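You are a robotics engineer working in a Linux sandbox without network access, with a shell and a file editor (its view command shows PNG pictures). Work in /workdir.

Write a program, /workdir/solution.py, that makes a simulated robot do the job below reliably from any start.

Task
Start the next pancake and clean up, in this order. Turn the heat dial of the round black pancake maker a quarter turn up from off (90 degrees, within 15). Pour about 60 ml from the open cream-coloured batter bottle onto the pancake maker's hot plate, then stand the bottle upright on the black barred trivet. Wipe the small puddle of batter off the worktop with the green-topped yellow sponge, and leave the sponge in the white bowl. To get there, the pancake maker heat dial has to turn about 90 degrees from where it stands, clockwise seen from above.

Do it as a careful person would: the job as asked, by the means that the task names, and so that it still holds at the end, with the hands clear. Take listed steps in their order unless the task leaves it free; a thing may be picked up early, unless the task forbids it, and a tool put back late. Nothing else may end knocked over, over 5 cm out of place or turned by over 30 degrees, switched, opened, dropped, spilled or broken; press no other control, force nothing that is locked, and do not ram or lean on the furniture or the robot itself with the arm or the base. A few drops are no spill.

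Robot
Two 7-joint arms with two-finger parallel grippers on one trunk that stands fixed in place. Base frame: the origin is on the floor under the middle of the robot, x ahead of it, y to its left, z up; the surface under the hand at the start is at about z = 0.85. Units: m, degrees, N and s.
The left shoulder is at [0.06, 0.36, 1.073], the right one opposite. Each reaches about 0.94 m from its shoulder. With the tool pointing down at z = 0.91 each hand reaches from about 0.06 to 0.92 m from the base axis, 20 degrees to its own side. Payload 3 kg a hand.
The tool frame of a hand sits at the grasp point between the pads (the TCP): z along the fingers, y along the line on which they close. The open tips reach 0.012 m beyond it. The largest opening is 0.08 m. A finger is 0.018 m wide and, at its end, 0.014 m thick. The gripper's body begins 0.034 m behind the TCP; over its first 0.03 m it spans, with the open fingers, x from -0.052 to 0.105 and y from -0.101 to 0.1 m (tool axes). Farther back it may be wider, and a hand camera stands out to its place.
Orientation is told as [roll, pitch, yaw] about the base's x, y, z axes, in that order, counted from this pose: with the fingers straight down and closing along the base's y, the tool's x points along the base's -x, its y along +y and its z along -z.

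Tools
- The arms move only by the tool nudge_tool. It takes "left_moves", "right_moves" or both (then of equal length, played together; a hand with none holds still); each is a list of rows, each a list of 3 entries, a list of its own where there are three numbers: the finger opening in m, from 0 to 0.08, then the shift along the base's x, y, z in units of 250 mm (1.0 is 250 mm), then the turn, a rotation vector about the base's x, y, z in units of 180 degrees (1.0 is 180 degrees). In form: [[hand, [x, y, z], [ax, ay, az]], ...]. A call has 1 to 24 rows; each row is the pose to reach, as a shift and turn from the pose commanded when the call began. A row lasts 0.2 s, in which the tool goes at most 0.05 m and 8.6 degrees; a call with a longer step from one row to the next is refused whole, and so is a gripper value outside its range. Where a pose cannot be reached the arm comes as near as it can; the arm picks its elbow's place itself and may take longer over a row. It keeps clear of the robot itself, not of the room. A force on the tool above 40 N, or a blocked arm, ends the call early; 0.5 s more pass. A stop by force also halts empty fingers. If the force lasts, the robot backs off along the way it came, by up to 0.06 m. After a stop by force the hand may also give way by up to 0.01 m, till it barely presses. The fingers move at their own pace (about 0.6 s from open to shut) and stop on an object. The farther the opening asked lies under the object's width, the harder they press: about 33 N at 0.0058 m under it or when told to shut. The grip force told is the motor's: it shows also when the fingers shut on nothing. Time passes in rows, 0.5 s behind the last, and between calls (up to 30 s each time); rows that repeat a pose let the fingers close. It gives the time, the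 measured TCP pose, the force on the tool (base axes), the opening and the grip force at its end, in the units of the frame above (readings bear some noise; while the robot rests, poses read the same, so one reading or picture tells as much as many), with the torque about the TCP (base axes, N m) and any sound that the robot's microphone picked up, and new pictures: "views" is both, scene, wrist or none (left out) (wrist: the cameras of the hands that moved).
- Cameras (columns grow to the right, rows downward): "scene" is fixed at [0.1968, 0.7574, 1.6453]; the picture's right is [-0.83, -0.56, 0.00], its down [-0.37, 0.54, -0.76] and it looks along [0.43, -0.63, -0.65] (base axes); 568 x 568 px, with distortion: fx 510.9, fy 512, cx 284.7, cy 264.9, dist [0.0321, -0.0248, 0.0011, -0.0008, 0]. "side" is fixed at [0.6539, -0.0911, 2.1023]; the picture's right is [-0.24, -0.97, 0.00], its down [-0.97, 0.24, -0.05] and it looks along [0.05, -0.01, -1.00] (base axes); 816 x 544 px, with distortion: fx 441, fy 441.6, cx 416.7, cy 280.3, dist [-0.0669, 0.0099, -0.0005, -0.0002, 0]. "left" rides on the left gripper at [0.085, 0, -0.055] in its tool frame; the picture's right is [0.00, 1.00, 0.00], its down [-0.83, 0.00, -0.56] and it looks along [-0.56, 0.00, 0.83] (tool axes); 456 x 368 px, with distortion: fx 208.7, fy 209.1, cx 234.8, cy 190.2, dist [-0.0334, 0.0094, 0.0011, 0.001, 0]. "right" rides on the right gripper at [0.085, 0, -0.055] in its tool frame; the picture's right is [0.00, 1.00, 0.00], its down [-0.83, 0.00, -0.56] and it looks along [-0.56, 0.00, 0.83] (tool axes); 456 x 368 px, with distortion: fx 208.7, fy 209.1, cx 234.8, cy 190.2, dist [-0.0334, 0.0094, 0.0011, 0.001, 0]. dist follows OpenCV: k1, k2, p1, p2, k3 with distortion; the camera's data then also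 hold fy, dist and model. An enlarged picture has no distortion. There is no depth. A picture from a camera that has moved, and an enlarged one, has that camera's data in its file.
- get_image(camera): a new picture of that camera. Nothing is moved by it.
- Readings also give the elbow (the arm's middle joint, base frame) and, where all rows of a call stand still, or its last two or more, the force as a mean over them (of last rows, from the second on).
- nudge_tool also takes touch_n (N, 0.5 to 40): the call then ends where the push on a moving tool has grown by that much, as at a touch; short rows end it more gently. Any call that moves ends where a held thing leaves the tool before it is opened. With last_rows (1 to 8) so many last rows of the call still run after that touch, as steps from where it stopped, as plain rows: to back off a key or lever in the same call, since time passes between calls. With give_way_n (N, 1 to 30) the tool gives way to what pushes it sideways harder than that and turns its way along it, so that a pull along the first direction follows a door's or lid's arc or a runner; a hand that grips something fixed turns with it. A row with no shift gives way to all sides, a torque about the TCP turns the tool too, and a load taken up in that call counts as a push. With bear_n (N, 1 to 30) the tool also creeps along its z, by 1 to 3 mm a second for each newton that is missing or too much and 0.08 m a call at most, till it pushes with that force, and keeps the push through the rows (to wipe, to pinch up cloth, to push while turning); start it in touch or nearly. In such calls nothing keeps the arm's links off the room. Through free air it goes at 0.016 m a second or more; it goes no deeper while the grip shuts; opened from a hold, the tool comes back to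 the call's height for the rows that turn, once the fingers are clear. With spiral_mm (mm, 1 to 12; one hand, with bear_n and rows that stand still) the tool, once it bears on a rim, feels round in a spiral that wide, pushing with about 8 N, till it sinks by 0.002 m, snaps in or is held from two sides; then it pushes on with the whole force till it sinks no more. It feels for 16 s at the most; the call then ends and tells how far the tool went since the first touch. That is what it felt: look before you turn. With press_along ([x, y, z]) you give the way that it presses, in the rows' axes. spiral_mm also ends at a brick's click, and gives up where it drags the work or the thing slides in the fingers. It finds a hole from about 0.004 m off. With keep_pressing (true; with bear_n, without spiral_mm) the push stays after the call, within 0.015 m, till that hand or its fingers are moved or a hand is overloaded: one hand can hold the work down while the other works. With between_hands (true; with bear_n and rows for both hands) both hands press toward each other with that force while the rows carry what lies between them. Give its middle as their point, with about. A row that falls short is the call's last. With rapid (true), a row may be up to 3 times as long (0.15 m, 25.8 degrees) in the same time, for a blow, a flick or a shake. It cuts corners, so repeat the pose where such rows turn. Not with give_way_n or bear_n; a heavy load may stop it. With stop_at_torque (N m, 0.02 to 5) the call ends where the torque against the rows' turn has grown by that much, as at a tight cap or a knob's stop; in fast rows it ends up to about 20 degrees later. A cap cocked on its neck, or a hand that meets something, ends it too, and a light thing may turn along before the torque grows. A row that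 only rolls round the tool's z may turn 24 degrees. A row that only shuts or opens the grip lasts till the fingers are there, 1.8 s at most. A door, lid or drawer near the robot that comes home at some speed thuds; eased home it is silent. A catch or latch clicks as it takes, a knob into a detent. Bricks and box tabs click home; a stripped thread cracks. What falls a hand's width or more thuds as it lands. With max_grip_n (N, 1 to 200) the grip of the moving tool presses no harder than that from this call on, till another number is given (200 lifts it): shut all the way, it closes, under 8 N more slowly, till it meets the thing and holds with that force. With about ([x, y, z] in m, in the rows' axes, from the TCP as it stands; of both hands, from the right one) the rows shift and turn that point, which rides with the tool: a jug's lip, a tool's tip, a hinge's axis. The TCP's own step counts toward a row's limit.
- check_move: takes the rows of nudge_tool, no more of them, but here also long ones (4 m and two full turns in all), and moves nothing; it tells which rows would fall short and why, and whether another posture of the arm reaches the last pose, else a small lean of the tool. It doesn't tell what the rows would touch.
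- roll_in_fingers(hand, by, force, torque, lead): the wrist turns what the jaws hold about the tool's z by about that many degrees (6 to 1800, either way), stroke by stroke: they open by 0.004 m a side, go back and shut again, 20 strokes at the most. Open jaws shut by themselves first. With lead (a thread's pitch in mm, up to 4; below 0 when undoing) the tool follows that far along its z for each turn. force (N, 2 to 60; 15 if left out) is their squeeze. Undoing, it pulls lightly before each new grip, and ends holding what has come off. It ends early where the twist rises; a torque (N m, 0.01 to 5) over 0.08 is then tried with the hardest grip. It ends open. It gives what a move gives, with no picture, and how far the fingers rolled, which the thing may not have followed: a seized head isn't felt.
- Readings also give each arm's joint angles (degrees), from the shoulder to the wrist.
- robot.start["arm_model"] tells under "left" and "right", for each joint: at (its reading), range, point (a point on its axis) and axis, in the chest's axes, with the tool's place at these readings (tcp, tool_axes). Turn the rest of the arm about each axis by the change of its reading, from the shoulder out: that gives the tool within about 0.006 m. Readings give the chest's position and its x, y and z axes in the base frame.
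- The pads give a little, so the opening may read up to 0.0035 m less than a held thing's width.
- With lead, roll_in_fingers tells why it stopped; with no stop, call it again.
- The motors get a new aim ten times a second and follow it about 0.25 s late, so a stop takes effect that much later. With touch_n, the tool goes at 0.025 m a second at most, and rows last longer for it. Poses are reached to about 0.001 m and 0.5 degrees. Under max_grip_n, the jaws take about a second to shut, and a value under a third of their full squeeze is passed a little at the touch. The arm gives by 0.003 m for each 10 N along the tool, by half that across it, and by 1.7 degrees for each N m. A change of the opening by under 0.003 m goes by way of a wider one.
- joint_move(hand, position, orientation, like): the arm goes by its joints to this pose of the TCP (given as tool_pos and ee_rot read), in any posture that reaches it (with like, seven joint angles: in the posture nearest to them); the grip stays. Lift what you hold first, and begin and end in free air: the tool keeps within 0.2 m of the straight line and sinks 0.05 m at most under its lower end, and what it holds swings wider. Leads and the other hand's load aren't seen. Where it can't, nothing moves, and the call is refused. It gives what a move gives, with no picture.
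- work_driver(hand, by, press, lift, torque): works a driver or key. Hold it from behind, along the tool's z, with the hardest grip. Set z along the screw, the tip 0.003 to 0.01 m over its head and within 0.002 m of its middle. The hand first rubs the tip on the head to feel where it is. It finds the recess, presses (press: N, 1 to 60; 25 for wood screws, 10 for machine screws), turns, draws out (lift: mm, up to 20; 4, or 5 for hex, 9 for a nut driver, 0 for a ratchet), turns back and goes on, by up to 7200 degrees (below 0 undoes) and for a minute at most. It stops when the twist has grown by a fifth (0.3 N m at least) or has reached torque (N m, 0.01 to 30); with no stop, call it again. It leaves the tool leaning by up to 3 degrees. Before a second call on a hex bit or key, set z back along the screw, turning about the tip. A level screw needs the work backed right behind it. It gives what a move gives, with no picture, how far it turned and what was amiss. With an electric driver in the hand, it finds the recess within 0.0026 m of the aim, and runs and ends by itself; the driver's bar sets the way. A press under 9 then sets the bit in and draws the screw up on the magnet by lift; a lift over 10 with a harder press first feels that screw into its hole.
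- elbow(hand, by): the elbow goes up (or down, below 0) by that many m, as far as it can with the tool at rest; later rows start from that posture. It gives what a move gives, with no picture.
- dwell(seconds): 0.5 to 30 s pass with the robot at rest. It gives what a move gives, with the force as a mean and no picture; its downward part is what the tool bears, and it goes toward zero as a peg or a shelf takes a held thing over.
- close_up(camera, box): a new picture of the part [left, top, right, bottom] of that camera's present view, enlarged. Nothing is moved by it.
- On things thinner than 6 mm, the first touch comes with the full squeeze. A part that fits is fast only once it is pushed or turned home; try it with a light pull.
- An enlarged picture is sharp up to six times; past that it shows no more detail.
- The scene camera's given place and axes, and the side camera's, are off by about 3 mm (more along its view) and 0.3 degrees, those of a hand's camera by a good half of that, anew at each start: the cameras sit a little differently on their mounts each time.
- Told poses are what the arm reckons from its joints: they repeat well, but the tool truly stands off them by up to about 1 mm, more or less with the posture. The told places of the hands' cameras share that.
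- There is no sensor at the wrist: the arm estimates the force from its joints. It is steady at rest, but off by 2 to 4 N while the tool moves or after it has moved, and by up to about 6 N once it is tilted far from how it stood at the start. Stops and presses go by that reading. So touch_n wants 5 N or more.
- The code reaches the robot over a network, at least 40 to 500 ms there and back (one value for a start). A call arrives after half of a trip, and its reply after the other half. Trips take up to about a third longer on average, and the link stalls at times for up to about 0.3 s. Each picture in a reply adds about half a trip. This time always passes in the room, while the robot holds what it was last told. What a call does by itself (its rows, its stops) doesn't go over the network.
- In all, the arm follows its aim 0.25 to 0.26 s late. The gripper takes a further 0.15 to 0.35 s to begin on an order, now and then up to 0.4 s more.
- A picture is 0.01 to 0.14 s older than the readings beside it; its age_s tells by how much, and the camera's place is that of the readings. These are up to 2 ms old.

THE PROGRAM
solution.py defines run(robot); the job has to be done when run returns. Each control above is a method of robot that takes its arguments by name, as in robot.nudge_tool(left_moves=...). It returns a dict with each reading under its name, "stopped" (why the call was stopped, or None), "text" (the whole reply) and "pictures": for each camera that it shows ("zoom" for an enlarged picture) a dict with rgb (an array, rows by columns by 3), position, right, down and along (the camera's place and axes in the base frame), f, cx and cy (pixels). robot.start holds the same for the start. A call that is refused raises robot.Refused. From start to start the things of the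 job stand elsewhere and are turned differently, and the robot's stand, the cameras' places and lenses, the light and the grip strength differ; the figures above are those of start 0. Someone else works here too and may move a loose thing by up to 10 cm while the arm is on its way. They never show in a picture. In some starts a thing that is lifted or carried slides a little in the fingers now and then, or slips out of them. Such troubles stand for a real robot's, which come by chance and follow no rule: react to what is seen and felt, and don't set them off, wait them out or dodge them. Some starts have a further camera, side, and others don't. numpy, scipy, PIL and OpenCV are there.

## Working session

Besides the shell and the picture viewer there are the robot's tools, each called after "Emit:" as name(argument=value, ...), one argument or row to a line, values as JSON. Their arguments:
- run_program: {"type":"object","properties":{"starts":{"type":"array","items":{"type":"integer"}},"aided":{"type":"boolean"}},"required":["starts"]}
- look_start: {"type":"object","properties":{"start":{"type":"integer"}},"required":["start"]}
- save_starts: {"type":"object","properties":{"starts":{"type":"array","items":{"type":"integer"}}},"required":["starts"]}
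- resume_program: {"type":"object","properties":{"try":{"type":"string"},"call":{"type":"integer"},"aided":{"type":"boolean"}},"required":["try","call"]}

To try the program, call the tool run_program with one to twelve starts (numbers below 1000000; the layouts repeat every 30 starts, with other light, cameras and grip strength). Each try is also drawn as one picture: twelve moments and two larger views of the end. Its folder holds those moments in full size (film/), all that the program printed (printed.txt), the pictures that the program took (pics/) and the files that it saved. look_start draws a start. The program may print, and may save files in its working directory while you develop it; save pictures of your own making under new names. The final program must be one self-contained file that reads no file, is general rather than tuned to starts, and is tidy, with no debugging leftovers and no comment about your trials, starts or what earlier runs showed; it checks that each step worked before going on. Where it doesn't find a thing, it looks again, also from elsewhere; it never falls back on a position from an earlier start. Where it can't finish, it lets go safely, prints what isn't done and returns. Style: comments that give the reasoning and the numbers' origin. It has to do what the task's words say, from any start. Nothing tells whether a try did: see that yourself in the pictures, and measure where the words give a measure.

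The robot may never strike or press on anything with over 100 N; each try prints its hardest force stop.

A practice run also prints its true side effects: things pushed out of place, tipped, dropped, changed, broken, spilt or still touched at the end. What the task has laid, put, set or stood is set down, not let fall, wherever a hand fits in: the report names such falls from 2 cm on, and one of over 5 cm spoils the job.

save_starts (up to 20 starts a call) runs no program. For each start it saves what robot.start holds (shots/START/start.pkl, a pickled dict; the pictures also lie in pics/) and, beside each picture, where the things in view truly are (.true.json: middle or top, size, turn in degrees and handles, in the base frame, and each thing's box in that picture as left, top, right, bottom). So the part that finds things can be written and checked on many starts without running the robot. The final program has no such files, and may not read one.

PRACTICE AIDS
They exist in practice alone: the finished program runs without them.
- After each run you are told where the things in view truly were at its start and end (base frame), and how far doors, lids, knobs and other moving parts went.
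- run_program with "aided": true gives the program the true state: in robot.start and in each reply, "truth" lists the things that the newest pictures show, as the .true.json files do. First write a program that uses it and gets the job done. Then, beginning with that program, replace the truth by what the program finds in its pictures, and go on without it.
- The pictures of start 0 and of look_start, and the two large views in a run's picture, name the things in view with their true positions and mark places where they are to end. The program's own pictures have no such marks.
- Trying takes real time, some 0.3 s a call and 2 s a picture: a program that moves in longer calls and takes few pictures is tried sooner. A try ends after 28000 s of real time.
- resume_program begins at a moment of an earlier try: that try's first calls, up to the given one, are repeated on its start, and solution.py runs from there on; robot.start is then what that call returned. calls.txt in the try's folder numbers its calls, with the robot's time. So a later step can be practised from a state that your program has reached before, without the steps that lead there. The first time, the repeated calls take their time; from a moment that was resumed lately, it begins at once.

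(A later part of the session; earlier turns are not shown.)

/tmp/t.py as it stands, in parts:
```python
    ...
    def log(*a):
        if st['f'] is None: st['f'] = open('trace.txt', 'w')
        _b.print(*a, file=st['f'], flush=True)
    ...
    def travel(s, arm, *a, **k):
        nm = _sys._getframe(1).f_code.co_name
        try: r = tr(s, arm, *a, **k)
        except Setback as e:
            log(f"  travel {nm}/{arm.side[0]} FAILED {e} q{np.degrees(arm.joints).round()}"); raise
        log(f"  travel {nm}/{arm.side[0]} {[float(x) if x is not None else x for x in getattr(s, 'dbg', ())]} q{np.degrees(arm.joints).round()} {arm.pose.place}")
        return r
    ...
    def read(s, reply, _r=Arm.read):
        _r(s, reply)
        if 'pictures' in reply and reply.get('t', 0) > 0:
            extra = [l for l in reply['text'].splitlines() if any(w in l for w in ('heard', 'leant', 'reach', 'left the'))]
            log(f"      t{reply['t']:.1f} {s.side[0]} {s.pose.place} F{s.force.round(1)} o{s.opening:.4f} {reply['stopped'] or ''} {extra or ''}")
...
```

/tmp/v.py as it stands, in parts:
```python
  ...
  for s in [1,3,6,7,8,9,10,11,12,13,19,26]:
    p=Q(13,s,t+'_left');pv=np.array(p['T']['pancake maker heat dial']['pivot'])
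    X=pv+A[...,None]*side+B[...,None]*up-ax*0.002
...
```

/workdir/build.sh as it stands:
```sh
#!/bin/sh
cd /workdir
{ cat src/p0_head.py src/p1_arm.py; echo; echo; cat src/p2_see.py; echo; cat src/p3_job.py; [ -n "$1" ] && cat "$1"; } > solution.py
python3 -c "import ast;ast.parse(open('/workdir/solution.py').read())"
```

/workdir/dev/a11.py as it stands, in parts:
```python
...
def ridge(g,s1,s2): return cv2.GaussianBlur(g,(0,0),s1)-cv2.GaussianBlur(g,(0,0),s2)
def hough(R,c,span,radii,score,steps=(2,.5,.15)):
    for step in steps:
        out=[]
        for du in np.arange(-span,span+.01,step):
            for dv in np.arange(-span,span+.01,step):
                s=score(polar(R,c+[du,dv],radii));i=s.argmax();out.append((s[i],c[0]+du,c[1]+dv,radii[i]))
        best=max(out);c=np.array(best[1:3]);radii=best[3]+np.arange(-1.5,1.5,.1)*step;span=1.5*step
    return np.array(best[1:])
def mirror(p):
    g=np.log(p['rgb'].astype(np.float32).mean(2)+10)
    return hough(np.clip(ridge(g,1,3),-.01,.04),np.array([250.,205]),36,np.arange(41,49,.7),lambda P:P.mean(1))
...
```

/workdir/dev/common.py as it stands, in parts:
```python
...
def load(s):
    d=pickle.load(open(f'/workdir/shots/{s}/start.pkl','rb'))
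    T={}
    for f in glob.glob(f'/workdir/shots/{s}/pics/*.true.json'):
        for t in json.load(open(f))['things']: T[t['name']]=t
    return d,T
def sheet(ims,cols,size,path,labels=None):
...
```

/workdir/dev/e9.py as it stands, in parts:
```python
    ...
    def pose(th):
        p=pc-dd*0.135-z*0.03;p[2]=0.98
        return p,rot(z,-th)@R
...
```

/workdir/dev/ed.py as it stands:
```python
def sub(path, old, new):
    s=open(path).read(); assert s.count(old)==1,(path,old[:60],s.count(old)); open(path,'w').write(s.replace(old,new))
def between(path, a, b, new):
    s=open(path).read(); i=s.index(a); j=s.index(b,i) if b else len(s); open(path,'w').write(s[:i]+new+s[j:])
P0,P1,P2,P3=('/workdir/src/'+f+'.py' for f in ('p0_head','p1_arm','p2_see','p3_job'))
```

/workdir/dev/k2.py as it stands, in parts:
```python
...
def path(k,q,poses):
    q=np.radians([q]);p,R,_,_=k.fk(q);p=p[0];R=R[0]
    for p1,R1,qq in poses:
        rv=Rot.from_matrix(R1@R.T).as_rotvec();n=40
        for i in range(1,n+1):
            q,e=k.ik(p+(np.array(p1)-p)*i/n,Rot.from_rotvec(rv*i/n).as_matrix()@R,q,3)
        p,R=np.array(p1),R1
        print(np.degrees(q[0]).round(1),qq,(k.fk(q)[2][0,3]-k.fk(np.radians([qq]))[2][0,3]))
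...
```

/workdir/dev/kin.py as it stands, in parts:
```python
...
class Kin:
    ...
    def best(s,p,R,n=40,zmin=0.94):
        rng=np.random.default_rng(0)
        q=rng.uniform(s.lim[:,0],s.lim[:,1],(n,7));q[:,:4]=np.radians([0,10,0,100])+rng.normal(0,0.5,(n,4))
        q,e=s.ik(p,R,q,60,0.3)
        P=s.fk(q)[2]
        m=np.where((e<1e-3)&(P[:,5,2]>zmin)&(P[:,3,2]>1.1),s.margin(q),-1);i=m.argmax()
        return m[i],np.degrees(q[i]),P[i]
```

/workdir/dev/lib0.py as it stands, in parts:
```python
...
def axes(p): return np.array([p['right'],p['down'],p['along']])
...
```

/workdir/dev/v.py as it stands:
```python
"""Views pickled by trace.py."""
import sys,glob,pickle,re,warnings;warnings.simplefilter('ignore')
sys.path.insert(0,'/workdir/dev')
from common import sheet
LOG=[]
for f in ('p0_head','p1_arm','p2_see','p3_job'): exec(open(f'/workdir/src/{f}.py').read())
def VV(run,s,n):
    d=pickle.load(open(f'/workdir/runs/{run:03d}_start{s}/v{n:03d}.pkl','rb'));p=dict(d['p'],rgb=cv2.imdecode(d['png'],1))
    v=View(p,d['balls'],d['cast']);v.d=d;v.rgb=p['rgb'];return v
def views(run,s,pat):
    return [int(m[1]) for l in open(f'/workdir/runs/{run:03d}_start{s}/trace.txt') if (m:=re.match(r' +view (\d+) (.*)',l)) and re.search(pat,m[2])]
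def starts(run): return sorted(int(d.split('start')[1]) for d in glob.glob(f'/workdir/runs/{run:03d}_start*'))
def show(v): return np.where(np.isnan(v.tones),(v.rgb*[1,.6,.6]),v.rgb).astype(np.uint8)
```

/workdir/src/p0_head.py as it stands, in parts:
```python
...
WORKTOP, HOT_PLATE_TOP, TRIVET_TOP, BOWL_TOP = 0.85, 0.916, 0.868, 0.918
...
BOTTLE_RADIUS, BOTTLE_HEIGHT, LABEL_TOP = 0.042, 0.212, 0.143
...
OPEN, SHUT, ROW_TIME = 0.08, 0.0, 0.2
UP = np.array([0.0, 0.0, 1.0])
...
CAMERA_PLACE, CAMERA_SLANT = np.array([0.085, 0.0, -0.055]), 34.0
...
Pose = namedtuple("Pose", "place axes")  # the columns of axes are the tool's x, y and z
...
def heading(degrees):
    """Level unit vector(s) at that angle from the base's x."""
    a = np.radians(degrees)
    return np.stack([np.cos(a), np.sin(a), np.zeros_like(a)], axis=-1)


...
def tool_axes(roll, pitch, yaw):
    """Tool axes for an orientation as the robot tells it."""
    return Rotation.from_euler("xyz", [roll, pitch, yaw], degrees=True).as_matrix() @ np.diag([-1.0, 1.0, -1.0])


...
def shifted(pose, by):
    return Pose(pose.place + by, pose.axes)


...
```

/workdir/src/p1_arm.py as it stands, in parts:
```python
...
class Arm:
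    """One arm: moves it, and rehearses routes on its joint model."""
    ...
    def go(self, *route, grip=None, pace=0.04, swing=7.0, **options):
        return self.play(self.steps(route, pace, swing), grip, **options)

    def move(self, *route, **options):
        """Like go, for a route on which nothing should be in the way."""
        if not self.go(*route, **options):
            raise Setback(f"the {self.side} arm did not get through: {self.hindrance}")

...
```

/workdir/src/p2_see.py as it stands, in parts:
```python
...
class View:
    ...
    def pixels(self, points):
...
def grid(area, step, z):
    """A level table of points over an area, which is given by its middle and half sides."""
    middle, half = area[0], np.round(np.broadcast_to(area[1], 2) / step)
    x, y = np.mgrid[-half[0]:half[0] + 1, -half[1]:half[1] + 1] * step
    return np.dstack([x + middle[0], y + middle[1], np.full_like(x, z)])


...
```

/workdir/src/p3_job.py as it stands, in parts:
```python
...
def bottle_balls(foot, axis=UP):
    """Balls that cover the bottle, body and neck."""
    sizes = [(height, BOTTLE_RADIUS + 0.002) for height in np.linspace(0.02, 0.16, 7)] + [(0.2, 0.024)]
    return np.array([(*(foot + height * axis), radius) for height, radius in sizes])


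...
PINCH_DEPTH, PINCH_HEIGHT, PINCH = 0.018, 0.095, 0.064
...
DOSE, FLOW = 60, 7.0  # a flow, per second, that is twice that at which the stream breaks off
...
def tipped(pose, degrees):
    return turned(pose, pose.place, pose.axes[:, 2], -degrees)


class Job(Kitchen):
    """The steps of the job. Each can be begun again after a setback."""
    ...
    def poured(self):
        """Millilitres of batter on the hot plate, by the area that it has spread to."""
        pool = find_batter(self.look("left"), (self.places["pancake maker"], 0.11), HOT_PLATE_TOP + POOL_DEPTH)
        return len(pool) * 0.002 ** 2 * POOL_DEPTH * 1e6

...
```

View /workdir/view/a.png

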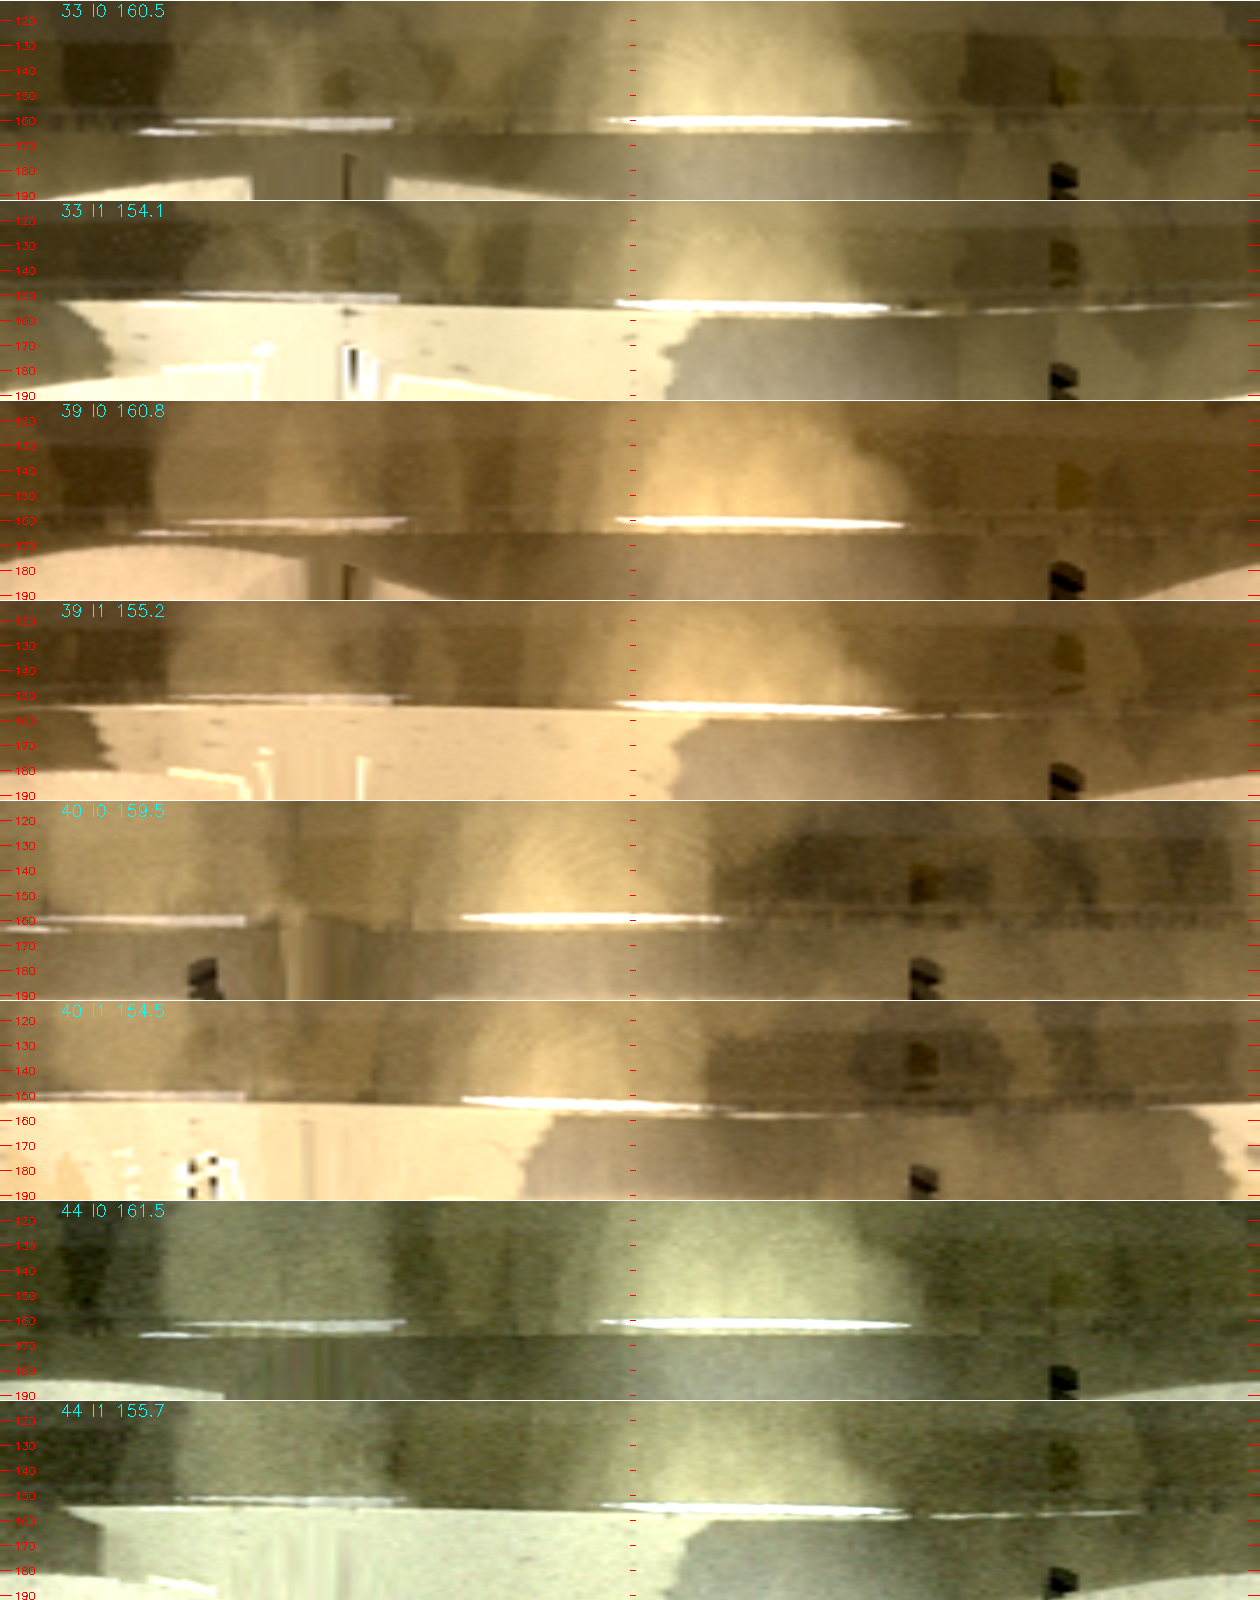

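```bash
cd /workdir && cat > /tmp/c.py <<'EOF'
import sys;sys.path.insert(0,'/workdir/dev')
from v import *
def dial_time(run,s):
    L=open(f'runs/{run:03d}_start{s}/trace.txt').read().split('>> The heat')[0]
    return max(float(m[1]) for m in re.finditer(r't([\d.]+) l .* o0.00\d',L))
ims=[];lab=[]
for s in starts(20):
    F=np.loadtxt(f'runs/020_start{s}/flow.txt')
    calls=[l for l in open(f'runs/020_start{s}/calls.txt')]
    print(s,'heated',round(F[0,2]-dial_time(20,s)),'tilt',F[:,0].max(),F[-2,1],' '.join(f'{a*.36:.0f}' for a in F[:,5]))
    vs=views(20,s,'_tip|meas')
    if len(ims)<24:
      for n in [vs[i] for i in (1,3,5,7,9,-2)]:
        v=VV(20,s,n);pm=v.d['places']['pancake maker'];G=grid((pm,.11),.0008,HOT_PLATE_TOP+.0036)
        ims.append(cv2.remap(v.rgb,v.pixels(G),None,cv2.INTER_CUBIC));lab.append(f'{s} #{vs.index(n)}')
sheet(ims,6,(260,260),'/workdir/view/a.png',lab)
print(''.join(l[:110].rstrip()+'\n' for l in calls[70:92]))
for r in(21,22):
  print([(s,round(np.loadtxt(f'runs/0{r}_start{s}/flow.txt')[1,0]-dial_time(r,s))) for s in starts(r) if s!=38])
EOF
python3 /tmp/c.py
```

```text
14 heated 76 tilt 89.0 89.0 37 37 37 38 38 37 38 38 37 38 38 37
15 heated 84 tilt 89.0 89.0 20 20 20 20 20 20 21 21 21 21 21 22
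16 heated 110 tilt 89.0 88.7 32 32 32 32 32 32 33 33 33 32 32 33
17 heated 84 tilt 89.0 88.9 31 31 31 31 31 31 31 31 31 31 31 32
18 heated 236 tilt 89.0 88.8 31 31 31 31 31 31 31 31 31 31 31 32
20 heated 80 tilt 89.0 89.0 25 25 25 25 25 25 25 25 25 25 25 25
25 heated 82 tilt 89.0 88.9 28 29 29 29 29 29 29 29 29 29 29 29
29 heated 73 tilt 89.0 89.2 27 27 27 27 27 27 27 27 27 27 27 27
71 105.8 s get_image
72 106.2 s get_image
73 106.7 s get_image
74 107.3 s get_image
75 107.7 s get_image
76 108.2 s get_image
77 108.6 s get_image
78 112.5 s nudge_tool
79 112.7 s get_image
80 116.5 s dwell
81 116.5 s get_image
82 121.6 s nudge_tool
83 121.7 s get_image
84 122.0 s get_image
85 122.4 s get_image
86 122.9 s get_image
87 123.3 s get_image
88 123.8 s get_image
89 124.2 s get_image
90 124.6 s get_image
91 125.1 s get_image
92 125.6 s get_image

[(21, 77), (22, 68), (23, 83), (24, 66), (27, 67), (28, 76), (31, 80), (32, 81)]
[(33, 94), (34, 110), (35, 175), (37, 174), (39, 97), (40, 109), (44, 86)]
```

View /workdir/view/a.png

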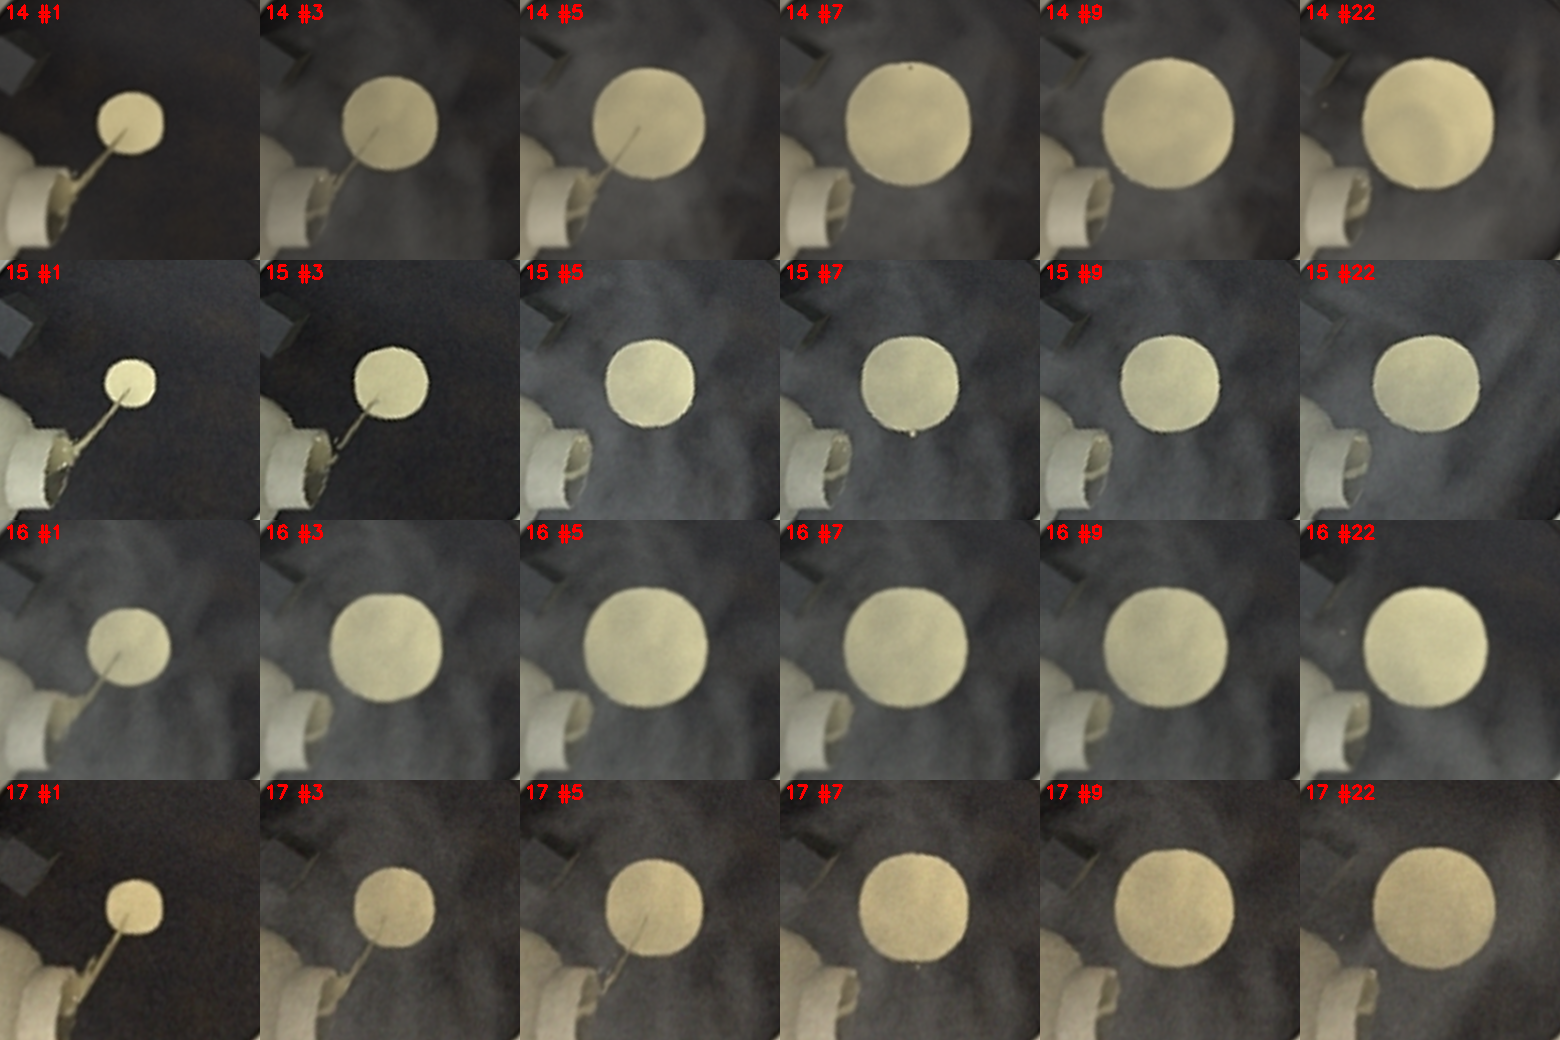

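```bash
cd /workdir && grep -n "close_up" runs/022_start33/calls.txt | tr '\n' ';'; sed -n 72,86p runs/022_start33/calls.txt | tr '\n' ';'; head -2 runs/022_start33/flow.txt; grep "locate pancake" runs/022_start33/trace.txt | tail -3
cat > dev/x3.py <<'EOF'


def run(robot):
    import pickle
    j = Job.__new__(Job); j.robot = robot
    j.left, j.right = Arm(robot, 'left'), Arm(robot, 'right'); j.casts = {}; j.held = 'bottle'
    j.places = {'pancake maker': np.array([0.731, 0.338, 0.912])}
    L, A = j.left, j.right; A.grip = PINCH; L.grip = OPEN
    A.load = bottle_balls(np.array([-PINCH_HEIGHT, 0, PINCH_DEPTH]), np.array([1, 0, 0]))
    up = A.aim
    play = lambda ts: A.play([tipped(up, t) for t in ts])
    play([*np.linspace(5, TT - 10.5, 16), *(TT - np.array([7.5, 5, 3, 1.5, 0.5, 0]))])
    t0 = A.time - .5; out = []
    while A.time - t0 < DD - 1.3:
        out.append(f'{A.time - t0:.1f}:{j.poured() / .36:.0f}'); play([TT])
    play([TT] * max(0, round((DD - (A.time - t0) - .1) / .2)) + [TT - 3.5, TT - 9.5])
    print('tilt', TT, 'D', round(A.time - .9 - t0, 2))
    out.append(f'end {A.time - t0:.1f}:{j.poured() / .36:.0f}')
    A.go(up, swing=6); out.append(f'{A.time - t0:.1f}:{j.poured() / .36:.0f}')
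    print(' '.join(out))
    m = A.pose.place + PINCH_DEPTH * A.pose.axes[:, 2] + (BOTTLE_HEIGHT - PINCH_HEIGHT) * UP
    R = tool_axes(0, 34, 50); P = lambda h: Pose(m + h * UP - R @ CAMERA_PLACE, R)
    j.travel(L, [[P(.2)]]); r = []
    for dy in (0, .005, -.005):
        L.move(shifted(P(.056), dy * R[:, 1]), pace=.02)
        r.append(mirror(robot.close_up(camera='left', box=[168, 135, 288, 233])['pictures']['zoom'])[2])
    print('ml', (788 * .0195 / 2 * (1 / np.array(r) - 1 / 45.57) * 5281).round(1))
SPOKES = heading(np.arange(0, 360, 2.))[:, :2]
def polar(image, centre, radii):
    return cv2.remap(image, (np.asarray(centre) + radii[:, None, None] * SPOKES).astype(np.float32), None, cv2.INTER_LINEAR, borderMode=cv2.BORDER_REPLICATE)
EOF
sed -n '/^def ridge/,/^if __name__/p' dev/a11.py | sed '$d' >> dev/x3.py
cat > dev/mk3.sh <<'EOF'
{ cat /workdir/dev/x3.py; echo "TT, DD = $1, $2"; } > /tmp/t.py; /workdir/build.sh /tmp/t.py
EOF
sh dev/mk3.sh 90.5 10
```

```text
19:19 33.0 s close_up;23:23 37.5 s close_up;35:35 56.2 s close_up;76:76 129.1 s close_up;78:78 130.1 s close_up;80:80 131.1 s close_up;99:99 162.7 s close_up;101:101 163.7 s close_up;103:103 164.7 s close_up;117:117 186.2 s close_up;72 120.4 s nudge_tool;73 120.6 s check_move;74 126.8 s nudge_tool;75 129.0 s nudge_tool;76 129.1 s close_up;77 130.0 s nudge_tool;78 130.1 s close_up;79 131.0 s nudge_tool;80 131.1 s close_up;81 132.6 s nudge_tool;82 132.7 s check_move;83 138.1 s nudge_tool;84 143.1 s nudge_tool;85 143.2 s get_image;86 144.2 s nudge_tool;101.20 0.00 0.20 0.0
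143.10 90.50 90.30 8.1
    locate pancake maker 0.6 [0.7017 0.3215 0.912 ] [0.682]
    locate pancake maker 0.6 [0.7302 0.3393 0.912 ] [0.814]
    locate pancake maker 0.35 [0.7292 0.3373 0.912 ] [0.798]
```

Emit:
resume_program(
  try="022_start33",
  call=83,
)

```text
start 33: the program crashed; ended at 158 s after 21 calls; force stops 0; side effects: batter is still touched; sponge was laid on the spill, not wiped over it; picture: runs/023_start33/film.png
truly, at the start (base frame, m): pancake maker heat dial middle [0.556, 0.392, 0.894], turned to 0.0 degrees (shut 0.0, open 180.0); batter bottle middle [0.448, 0.054, 0.956], turned 75.0 degrees; pancake maker middle [0.709, 0.345, 0.883], turned 163.0 degrees; trivet middle [0.504, -0.346, 0.859], turned -128.0 degrees; sponge middle [0.64, -0.15, 0.866]; cereal bowl middle [0.905, -0.316, 0.884], turned 140.0 degrees
truly, at the end (base frame, m): pancake maker heat dial middle [0.556, 0.392, 0.894], turned to 89.1 degrees (shut 0.0, open 180.0); batter bottle middle [0.733, 0.203, 1.056], turned 86.0 degrees; pancake maker middle [0.709, 0.345, 0.883], turned 163.0 degrees; trivet middle [0.504, -0.346, 0.859], turned -128.0 degrees; sponge middle [0.64, -0.15, 0.866]; cereal bowl middle [0.905, -0.316, 0.884], turned 140.0 degrees; pancake middle [0.806, -0.05, 0.86]; dinner plate middle [0.805, -0.05, 0.861], turned -180.0 degrees; bottle cap middle [0.98, 0.13, 0.859], turned -180.0 degrees; top tool unit drawer middle [0.933, 0.016, 0.721], slid to 0.0 (shut 0.0, open 0.475)
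truly, parts that move: pancake maker heat dial turns from 0 (shut) to 180 (open) degrees: 0 at the start, 0 to 89.1 on the way, 89.1 at the end; top tool unit drawer slides from 0 (shut) to 475 (open) mm: 0 at the start, 0 to 0 on the way, 0 at the end
tilt 90.5 D 10.1
0.5:24 1.6:71 2.7:107 3.9:137 5.1:156 6.1:173 7.2:187 8.3:193 end 11.0:203 14.7:206
Traceback (most recent call last):
  File "solution.py", line 1157, in run
    j.travel(L, [[P(.2)]]); r = []
    ~~~~~~~~^^^^^^^^^^^^^^
  File "solution.py", line 647, in travel
    raise Setback(f"the {arm.side} arm has no clear way")
<run_path>.Setback: the left arm has no clear way
```

```bash
cd /workdir && python3 - <<'EOF'
import sys; sys.path.insert(0,'dev')
from ed import *
sub('dev/x3.py','''    R = tool_axes(0, 34, 50); P = lambda h: Pose(m + h * UP - R @ CAMERA_PLACE, R)
    j.travel(L, [[P(.2)]]); r = []
''','''    Rs = [tool_axes(0, 34, y) for y in (70, 90, 50, 110, 130)]
    R = Rs[j.travel(L, [[Pose(m + .2 * UP - R @ CAMERA_PLACE, R)] for R in Rs])]; r = []
    P = lambda h: Pose(m + h * UP - R @ CAMERA_PLACE, R)
''')
EOF
sh dev/mk3.sh 90.5 10
```

```text
(no output)
```

Emit:
resume_program(
  try="022_start33",
  call=83,
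)

```text
start 33: the program ran to its end; ended at 168 s after 29 calls; force stops 0; side effects: batter is still touched; sponge was laid on the spill, not wiped over it; picture: runs/024_start33/film.png
truly, at the start (base frame, m): pancake maker heat dial middle [0.556, 0.392, 0.894], turned to 0.0 degrees (shut 0.0, open 180.0); batter bottle middle [0.448, 0.054, 0.956], turned 75.0 degrees; pancake maker middle [0.709, 0.345, 0.883], turned 163.0 degrees; trivet middle [0.504, -0.346, 0.859], turned -128.0 degrees; sponge middle [0.64, -0.15, 0.866]; cereal bowl middle [0.905, -0.316, 0.884], turned 140.0 degrees
truly, at the end (base frame, m): pancake maker heat dial middle [0.556, 0.392, 0.894], turned to 89.1 degrees (shut 0.0, open 180.0); batter bottle middle [0.733, 0.203, 1.056], turned 86.0 degrees; pancake maker middle [0.709, 0.345, 0.883], turned 163.0 degrees; trivet middle [0.504, -0.346, 0.859], turned -128.0 degrees; sponge middle [0.64, -0.15, 0.866]; cereal bowl middle [0.905, -0.316, 0.884], turned 140.0 degrees; pancake middle [0.806, -0.05, 0.86]; dinner plate middle [0.805, -0.05, 0.861], turned -180.0 degrees; bottle cap middle [0.98, 0.13, 0.859], turned -180.0 degrees; top tool unit drawer middle [0.933, 0.016, 0.721], slid to 0.0 (shut 0.0, open 0.475)
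truly, parts that move: pancake maker heat dial turns from 0 (shut) to 180 (open) degrees: 0 at the start, 0 to 89.1 on the way, 89.1 at the end; top tool unit drawer slides from 0 (shut) to 475 (open) mm: 0 at the start, 0 to 0 on the way, 0 at the end
tilt 90.5 D 10.1
0.5:24 1.6:70 2.7:104 3.8:136 5.0:156 6.1:172 7.2:186 8.3:193 end 11.0:203 14.6:205
ml [ 3.3 16.3  6.3]
```

```bash
cd /workdir && ls runs/024_start33/pics | tr '\n' ' '; python3 - <<'EOF'
import sys,glob,cv2;sys.path.insert(0,'/workdir/dev')
from common import *
F=sorted(glob.glob('runs/024_start33/pics/*.png'))
ims=[cv2.imread(f)[...,::-1] for f in F]
sheet([im if 'zoom' in f else im[90:250,140:340] for f,im in zip(F,ims)][-12:],4,(350,285),'view/a.png')
EOF
```

```text
108_left.json 108_left.png 110_left.json 110_left.png 112_left.json 112_left.png 114_left.json 114_left.png 116_left.json 116_left.png 118_left.json 118_left.png 120_left.json 120_left.png 123_left.json 123_left.png 126_left.json 126_left.png 128_left.json 128_left.png 133_zoom.json 133_zoom.png 135_zoom.json 135_zoom.png 137_zoom.json 137_zoom.png 
```

View /workdir/view/a.png

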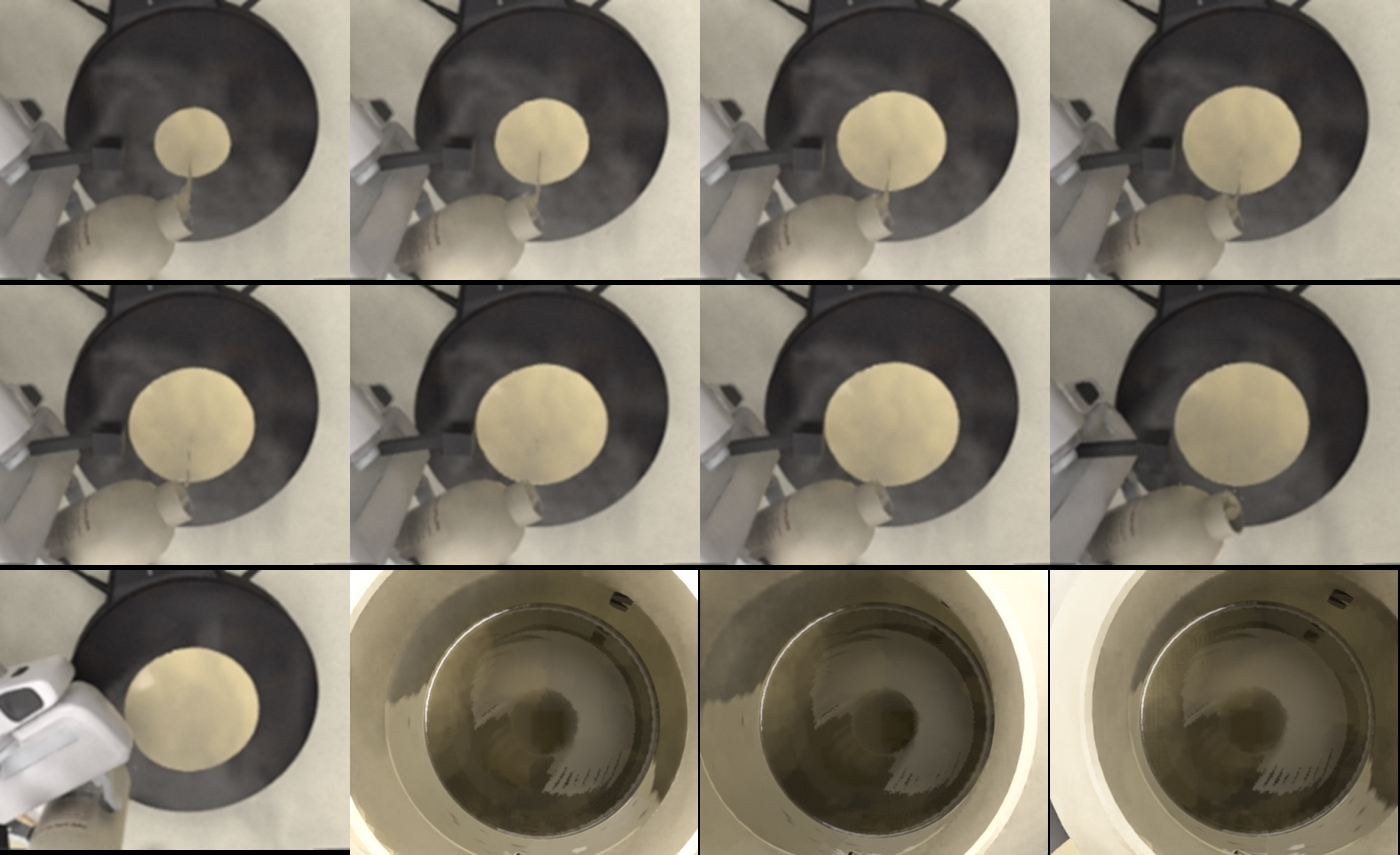

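```bash
cd /workdir && cat > dev/a13.py <<'EOF'
"""Level after a pour, by matching the surface's edge to that of a reference picture."""
import sys,json;sys.path.insert(0,'/workdir/dev')
from a11 import *
from scipy.optimize import minimize
REL=np.linspace(.955,1.03,30)
def feat(rgb): return cv2.GaussianBlur(np.log(rgb.astype(np.float32).mean(2)+10),(0,0),1)
def prof(g,c):
    P=np.diff(polar(g,c[:2],c[2]*REL),axis=0);return np.tanh(P/.05)
def first(g):
    return hough(g,np.array([250.,205]),24,np.arange(142,170.),lambda P:np.clip(np.gradient(P,axis=0),0,.08).mean(1),(2,))
ref=feat(pickle.load(open('/workdir/runs/022_start33/l1.pkl','rb'))[0]['rgb']);c0=first(ref);T=prof(ref,c0)
def ml(rgb):
    g=feat(rgb);c=first(g);best=None
    for k in(0,-10,10,-20):
        Tk=np.roll(T,k,1)
        for dr in(-2,0,2):
            r=minimize(lambda c:-np.corrcoef(prof(g,c).ravel(),Tk.ravel())[0,1],c,method='Nelder-Mead',options=dict(initial_simplex=c+[0,0,dr]+np.vstack([np.zeros(3),np.eye(3)*1.5]),xatol=.02,fatol=1e-4))
            if best is None or r.fun<best.fun: best=r
    return round(57.5+.2091*(c0[2]/best.x[2]-1)*5281,1),round(-best.fun,2)
for a in sys.argv[1:]:
    d='/workdir/runs/'+a
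    ims=[p['rgb'] for p in pickle.load(open(d+'/l1.pkl','rb'))] if glob.glob(d+'/l1.pkl') else [cv2.imread(f)[...,::-1] for f in sorted(glob.glob(d+'/pics/*zoom.png'))[-3:]]
    print(a,[tuple(map(float,ml(im))) for im in ims])
EOF
python3 dev/a13.py 022_start33 022_start39 022_start40 022_start44 024_start33; sh dev/mk3.sh 90.5 2.4
```

```text
022_start33 [(57.5, 1.0), (56.2, 0.86), (57.3, 0.92)]
022_start39 [(49.5, 0.86), (49.8, 0.65), (51.4, 0.84)]
022_start40 [(53.6, 0.76), (58.6, 0.78), (56.6, 0.72)]
022_start44 [(46.3, 0.85), (46.2, 0.69), (47.0, 0.85)]
024_start33 [(90.7, 0.61), (97.2, 0.62), (90.2, 0.63)]
```

Emit:
resume_program(
  try="022_start33",
  call=83,
)

```text
start 33: the program ran to its end; ended at 160 s after 15 calls; force stops 0; side effects: batter is still touched; sponge was laid on the spill, not wiped over it; picture: runs/025_start33/film.png
truly, at the start (base frame, m): pancake maker heat dial middle [0.556, 0.392, 0.894], turned to 0.0 degrees (shut 0.0, open 180.0); batter bottle middle [0.448, 0.054, 0.956], turned 75.0 degrees; pancake maker middle [0.709, 0.345, 0.883], turned 163.0 degrees; trivet middle [0.504, -0.346, 0.859], turned -128.0 degrees; sponge middle [0.64, -0.15, 0.866]; cereal bowl middle [0.905, -0.316, 0.884], turned 140.0 degrees
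truly, at the end (base frame, m): pancake maker heat dial middle [0.556, 0.392, 0.894], turned to 89.1 degrees (shut 0.0, open 180.0); batter bottle middle [0.733, 0.203, 1.056], turned 86.0 degrees; pancake maker middle [0.709, 0.345, 0.883], turned 163.0 degrees; trivet middle [0.504, -0.346, 0.859], turned -128.0 degrees; sponge middle [0.64, -0.15, 0.866]; cereal bowl middle [0.905, -0.316, 0.884], turned 140.0 degrees; pancake middle [0.806, -0.05, 0.86]; dinner plate middle [0.805, -0.05, 0.861], turned -180.0 degrees; bottle cap middle [0.98, 0.13, 0.859], turned -180.0 degrees; top tool unit drawer middle [0.933, 0.016, 0.721], slid to 0.0 (shut 0.0, open 0.475)
truly, parts that move: pancake maker heat dial turns from 0 (shut) to 180 (open) degrees: 0 at the start, 0 to 89.1 on the way, 89.1 at the end; top tool unit drawer slides from 0 (shut) to 475 (open) mm: 0 at the start, 0 to 0 on the way, 0 at the end
tilt 90.5 D 2.4
0.5:23 end 3.3:115 7.1:136
ml [-19.7 -10.2 -17.8]
```

```bash
cd /workdir; python3 dev/a13.py 025_start33; cat > dev/a14.py <<'EOF'
import sys;sys.path.insert(0,'/workdir/dev')
A=sys.argv[1:];del sys.argv[1:]
from a13 import *
rows=[]
for a in A:
    d='/workdir/runs/'+a
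    ims=[p['rgb'] for p in pickle.load(open(d,'rb'))] if d.endswith('pkl') else [cv2.imread(f)[...,::-1] for f in sorted(glob.glob(d+'/pics/*zoom.png'))[-3:]]
    im=ims[0];g=feat(im);c=first(g) if 'l0' not in a else np.array([*hough(np.clip(ridge(g,.3,3)-.02,0,.15),np.array([250.,205]),12,np.arange(146,168.),lambda P:P[:,75:130].mean(1)*P[:,:53].mean(1))])
    rr=np.arange(135,175,.25);P=polar(im.astype(np.float32),c[:2],rr)
    lo,hi=np.percentile(P[:50],[0.2,93]);P=(np.clip((P-lo)/(hi*1.7-lo),0,1)**.8*255).astype(np.uint8)
    P=cv2.resize(P,None,fx=7,fy=1.25)
    for r in range(140,171,5):
        y=int((r-135)*5);P[y,:12]=255,0,0;P[y,236:244]=255,0,0;P[y,866:874]=255,0,0;cv2.putText(P,str(r),(14,y+4),0,.35,(255,0,0))
    cv2.putText(P,f'{a} {c[2]:.1f}',(60,16),0,.55,(0,255,255),1);P[0]=255;rows.append(P)
cv2.imwrite('/workdir/view/a.png',np.vstack(rows)[...,::-1])
EOF
python3 dev/a14.py 022_start33/l0.pkl 025_start33 022_start33/l1.pkl 024_start33; cat runs/024_start33/pics/133_zoom.json | tr -d ' \n' | cut -c1-400
```

```text
025_start33 [(69.7, 0.62), (71.0, 0.63), (63.8, 0.63)]
{"position":[0.7299,0.2033,1.2177],"right":[-0.9387,-0.3448,-0.0007],"down":[-0.3448,0.9387,0.0115],"along":[-0.0034,0.011,-1.0],"f":788.0,"cx":254.1,"cy":209.9,"age_s":0.091}
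```

View /workdir/view/a.png

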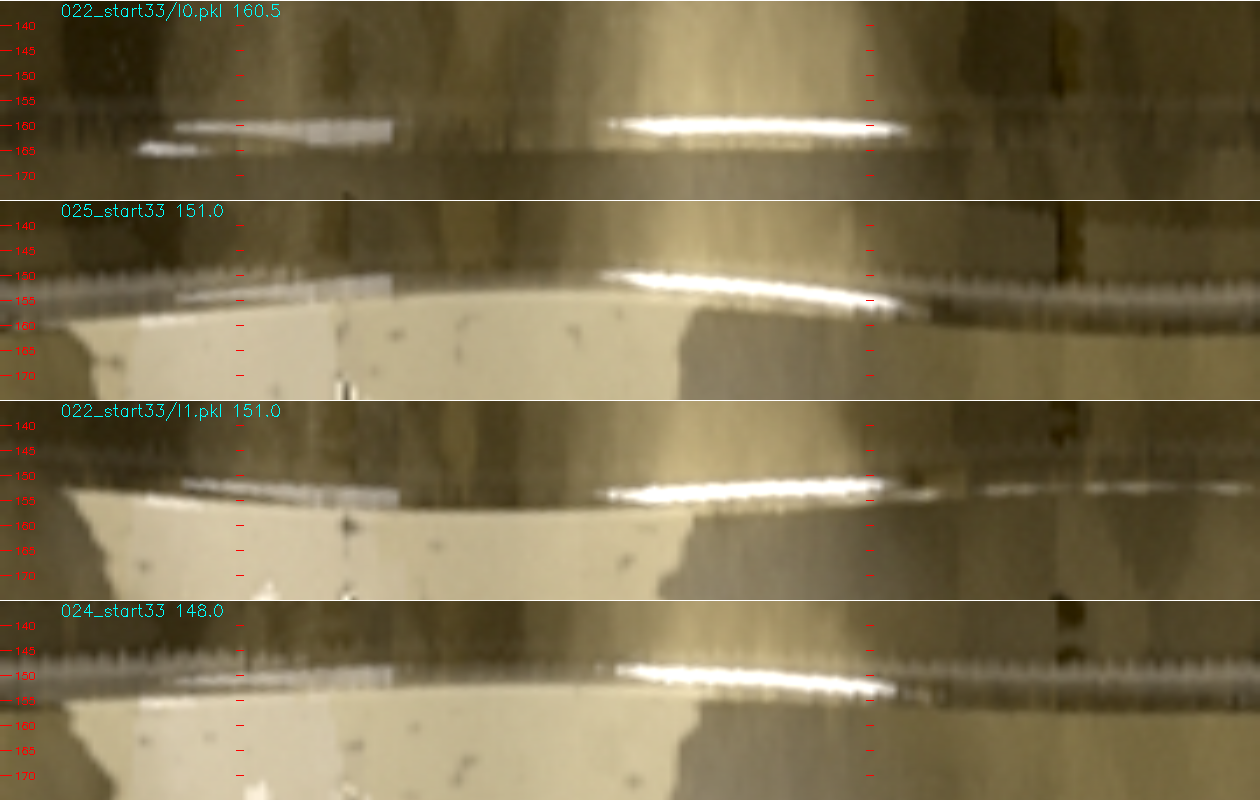

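```bash
cd /workdir && cat > dev/f2.py <<'EOF'
import numpy as np,itertools
from scipy.optimize import least_squares
DT=.02
def curve(p,D,ts):
    V=A=0;out=[]
    for t in np.arange(-.15,15,DT):
        q=(64-V)/2.3*(t<D);V+=q*DT;A+=DT*(p[0]*q+(V/p[2]-A)/p[1]);out.append((t,A,V))
    o=np.array(out);return np.interp(ts,o[:,0],o[:,1]),V
ts=np.array([.53,1.63,2.73,3.88,5.08,6.13,7.23,8.33,11,14.7]);As=[24,70.5,105.5,136.5,156,172.5,186.5,193,203,206]
P=least_squares(lambda p:np.r_[curve(p,10,ts)[0]-As,curve(p,2.4,[3.33,7.1])[0]-[115,136]],[1,2,.3]).x
print(P,curve(P,10,ts)[0].round(),[round(curve(P,D,[0])[1],1) for D in(2.4,5,10)])
def sim(rng,T0,depth,FLOW,a,b,sd=.25,trip=None,mode=0):
    trip=rng.uniform(.04,.5) if trip is None else trip
    tp=lambda:trip*(1+rng.exponential(.2))+(rng.uniform(0,.3) if rng.random()<.07 else 0)
    err=rng.normal(-.05,sd);gain=rng.normal(.97,.04);S=dict(t=-.15,V=0,A=0,H=[0]*30,th=T0)
    def run(dt):
        for _ in range(int(round(dt/DT))):
            q=max(64+25*(S['th']+err-90.5)-S['V'],0)/2.3;S['V']+=q*DT;S['A']+=DT*(P[0]*q+(S['V']/P[2]-S['A'])/P[1]);S['t']+=DT;S['H'].append(S['A'])
    def pic():
        run(tp());v=S['H'][-1-int(rng.uniform(.01,.14)/DT)]*gain*(1+rng.normal(0,.01));run(tp()+.12);return v*depth
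    tilt=T0;run(.65);then=S['t'];am=pic();left=9;cyc=0
    while left>cyc and tilt<93:
        run(tp()/2+.35);S['th']=tilt;run(.35);cyc=S['t']-then;then=S['t']
        new=pic();flow=(new-am)/cyc;am=new
        if mode==0:
            flow-=.08*(60-am);more=np.clip((FLOW-flow)/4.5,0,1);flow=max(flow+4.5*more,1)
        else:
            more=.5*(flow<FLOW);flow=max(flow,FLOW)
        tilt+=more;left=(60-am)/flow-(a+b*cyc)
    run(tp()/2);n=round(np.clip(left,0,2)/.2)
    if n>1: run(.2);S['th']=tilt;n-=1
    run(.2*n);return S['V'],S['t'],tilt
if __name__=='__main__':
  rng=np.random.default_rng(0)
  def show(*p,**k):
    r=np.array([sim(rng,*p,**k) for _ in range(300)]);w=np.array([sim(rng,*p,sd=.8,**k) for _ in range(300)])
    print(p,k,'V',np.percentile(r[:,0],[1,10,50,90,99]).round(),'D',np.percentile(r[:,1],[50,99]).round(1),'wide',np.percentile(w[:,0],[1,10,50,90,99]).round())
  show(90.5,.36,7,.4,.6)
  for T0 in(90.5,90.8):
    for depth in(.31,.33): show(T0,depth,7,.4,.6);show(T0,depth,7,1,.6)
    for F in(5,7):
      for a in(.4,1): show(T0,.31,F,a,.6,mode=1)
EOF
python3 dev/f2.py
```

```text
[1.24519834 2.19315329 0.30649444] [ 26.  69. 106. 136. 160. 174. 185. 193. 203. 206.] [np.float64(43.1), np.float64(57.3), np.float64(63.2)]
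(90.5, 0.36, 7, 0.4, 0.6) {} V [48. 51. 55. 59. 64.] D [4.4 6.7] wide [46. 51. 57. 66. 87.]
(90.5, 0.31, 7, 0.4, 0.6) {} V [54. 57. 61. 66. 71.] D [6.  7.5] wide [54. 58. 64. 72. 87.]
(90.5, 0.31, 7, 1, 0.6) {} V [52. 54. 58. 63. 67.] D [5.3 7. ] wide [52. 56. 61. 69. 88.]
(90.5, 0.33, 7, 0.4, 0.6) {} V [51. 54. 58. 62. 66.] D [5.6 7.6] wide [51. 55. 61. 68. 80.]
(90.5, 0.33, 7, 1, 0.6) {} V [48. 52. 56. 59. 63.] D [4.7 6.9] wide [48. 52. 57. 67. 87.]
(90.5, 0.31, 5, 0.4, 0.6) {'mode': 1} V [50. 53. 59. 65. 71.] D [ 5.1 10. ] wide [51. 55. 63. 72. 89.]
(90.5, 0.31, 5, 1, 0.6) {'mode': 1} V [47. 49. 55. 60. 67.] D [4.3 8.9] wide [46. 51. 59. 70. 85.]
(90.5, 0.31, 7, 0.4, 0.6) {'mode': 1} V [50. 54. 58. 65. 70.] D [5.1 8.3] wide [49. 55. 62. 69. 81.]
(90.5, 0.31, 7, 1, 0.6) {'mode': 1} V [46. 51. 55. 60. 64.] D [4.4 7.5] wide [46. 50. 58. 68. 92.]
(90.8, 0.31, 7, 0.4, 0.6) {} V [54. 58. 62. 67. 70.] D [4.9 7. ] wide [54. 59. 65. 76. 94.]
(90.8, 0.31, 7, 1, 0.6) {} V [52. 56. 60. 63. 69.] D [4.2 6.3] wide [52. 56. 62. 74. 96.]
(90.8, 0.33, 7, 0.4, 0.6) {} V [53. 56. 60. 64. 69.] D [4.3 6.5] wide [52. 56. 62. 74. 92.]
(90.8, 0.33, 7, 1, 0.6) {} V [50. 53. 57. 63. 69.] D [3.9 5.9] wide [50. 53. 58. 73. 96.]
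(90.8, 0.31, 5, 0.4, 0.6) {'mode': 1} V [53. 56. 60. 65. 70.] D [4.2 7.8] wide [48. 56. 63. 74. 90.]
(90.8, 0.31, 5, 1, 0.6) {'mode': 1} V [49. 53. 57. 63. 70.] D [3.8 5.8] wide [47. 52. 59. 72. 92.]
(90.8, 0.31, 7, 0.4, 0.6) {'mode': 1} V [54. 56. 61. 65. 70.] D [4.4 7. ] wide [50. 55. 63. 73. 83.]
(90.8, 0.31, 7, 1, 0.6) {'mode': 1} V [49. 52. 56. 63. 69.] D [3.8 6.1] wide [46. 51. 59. 72. 93.]
```

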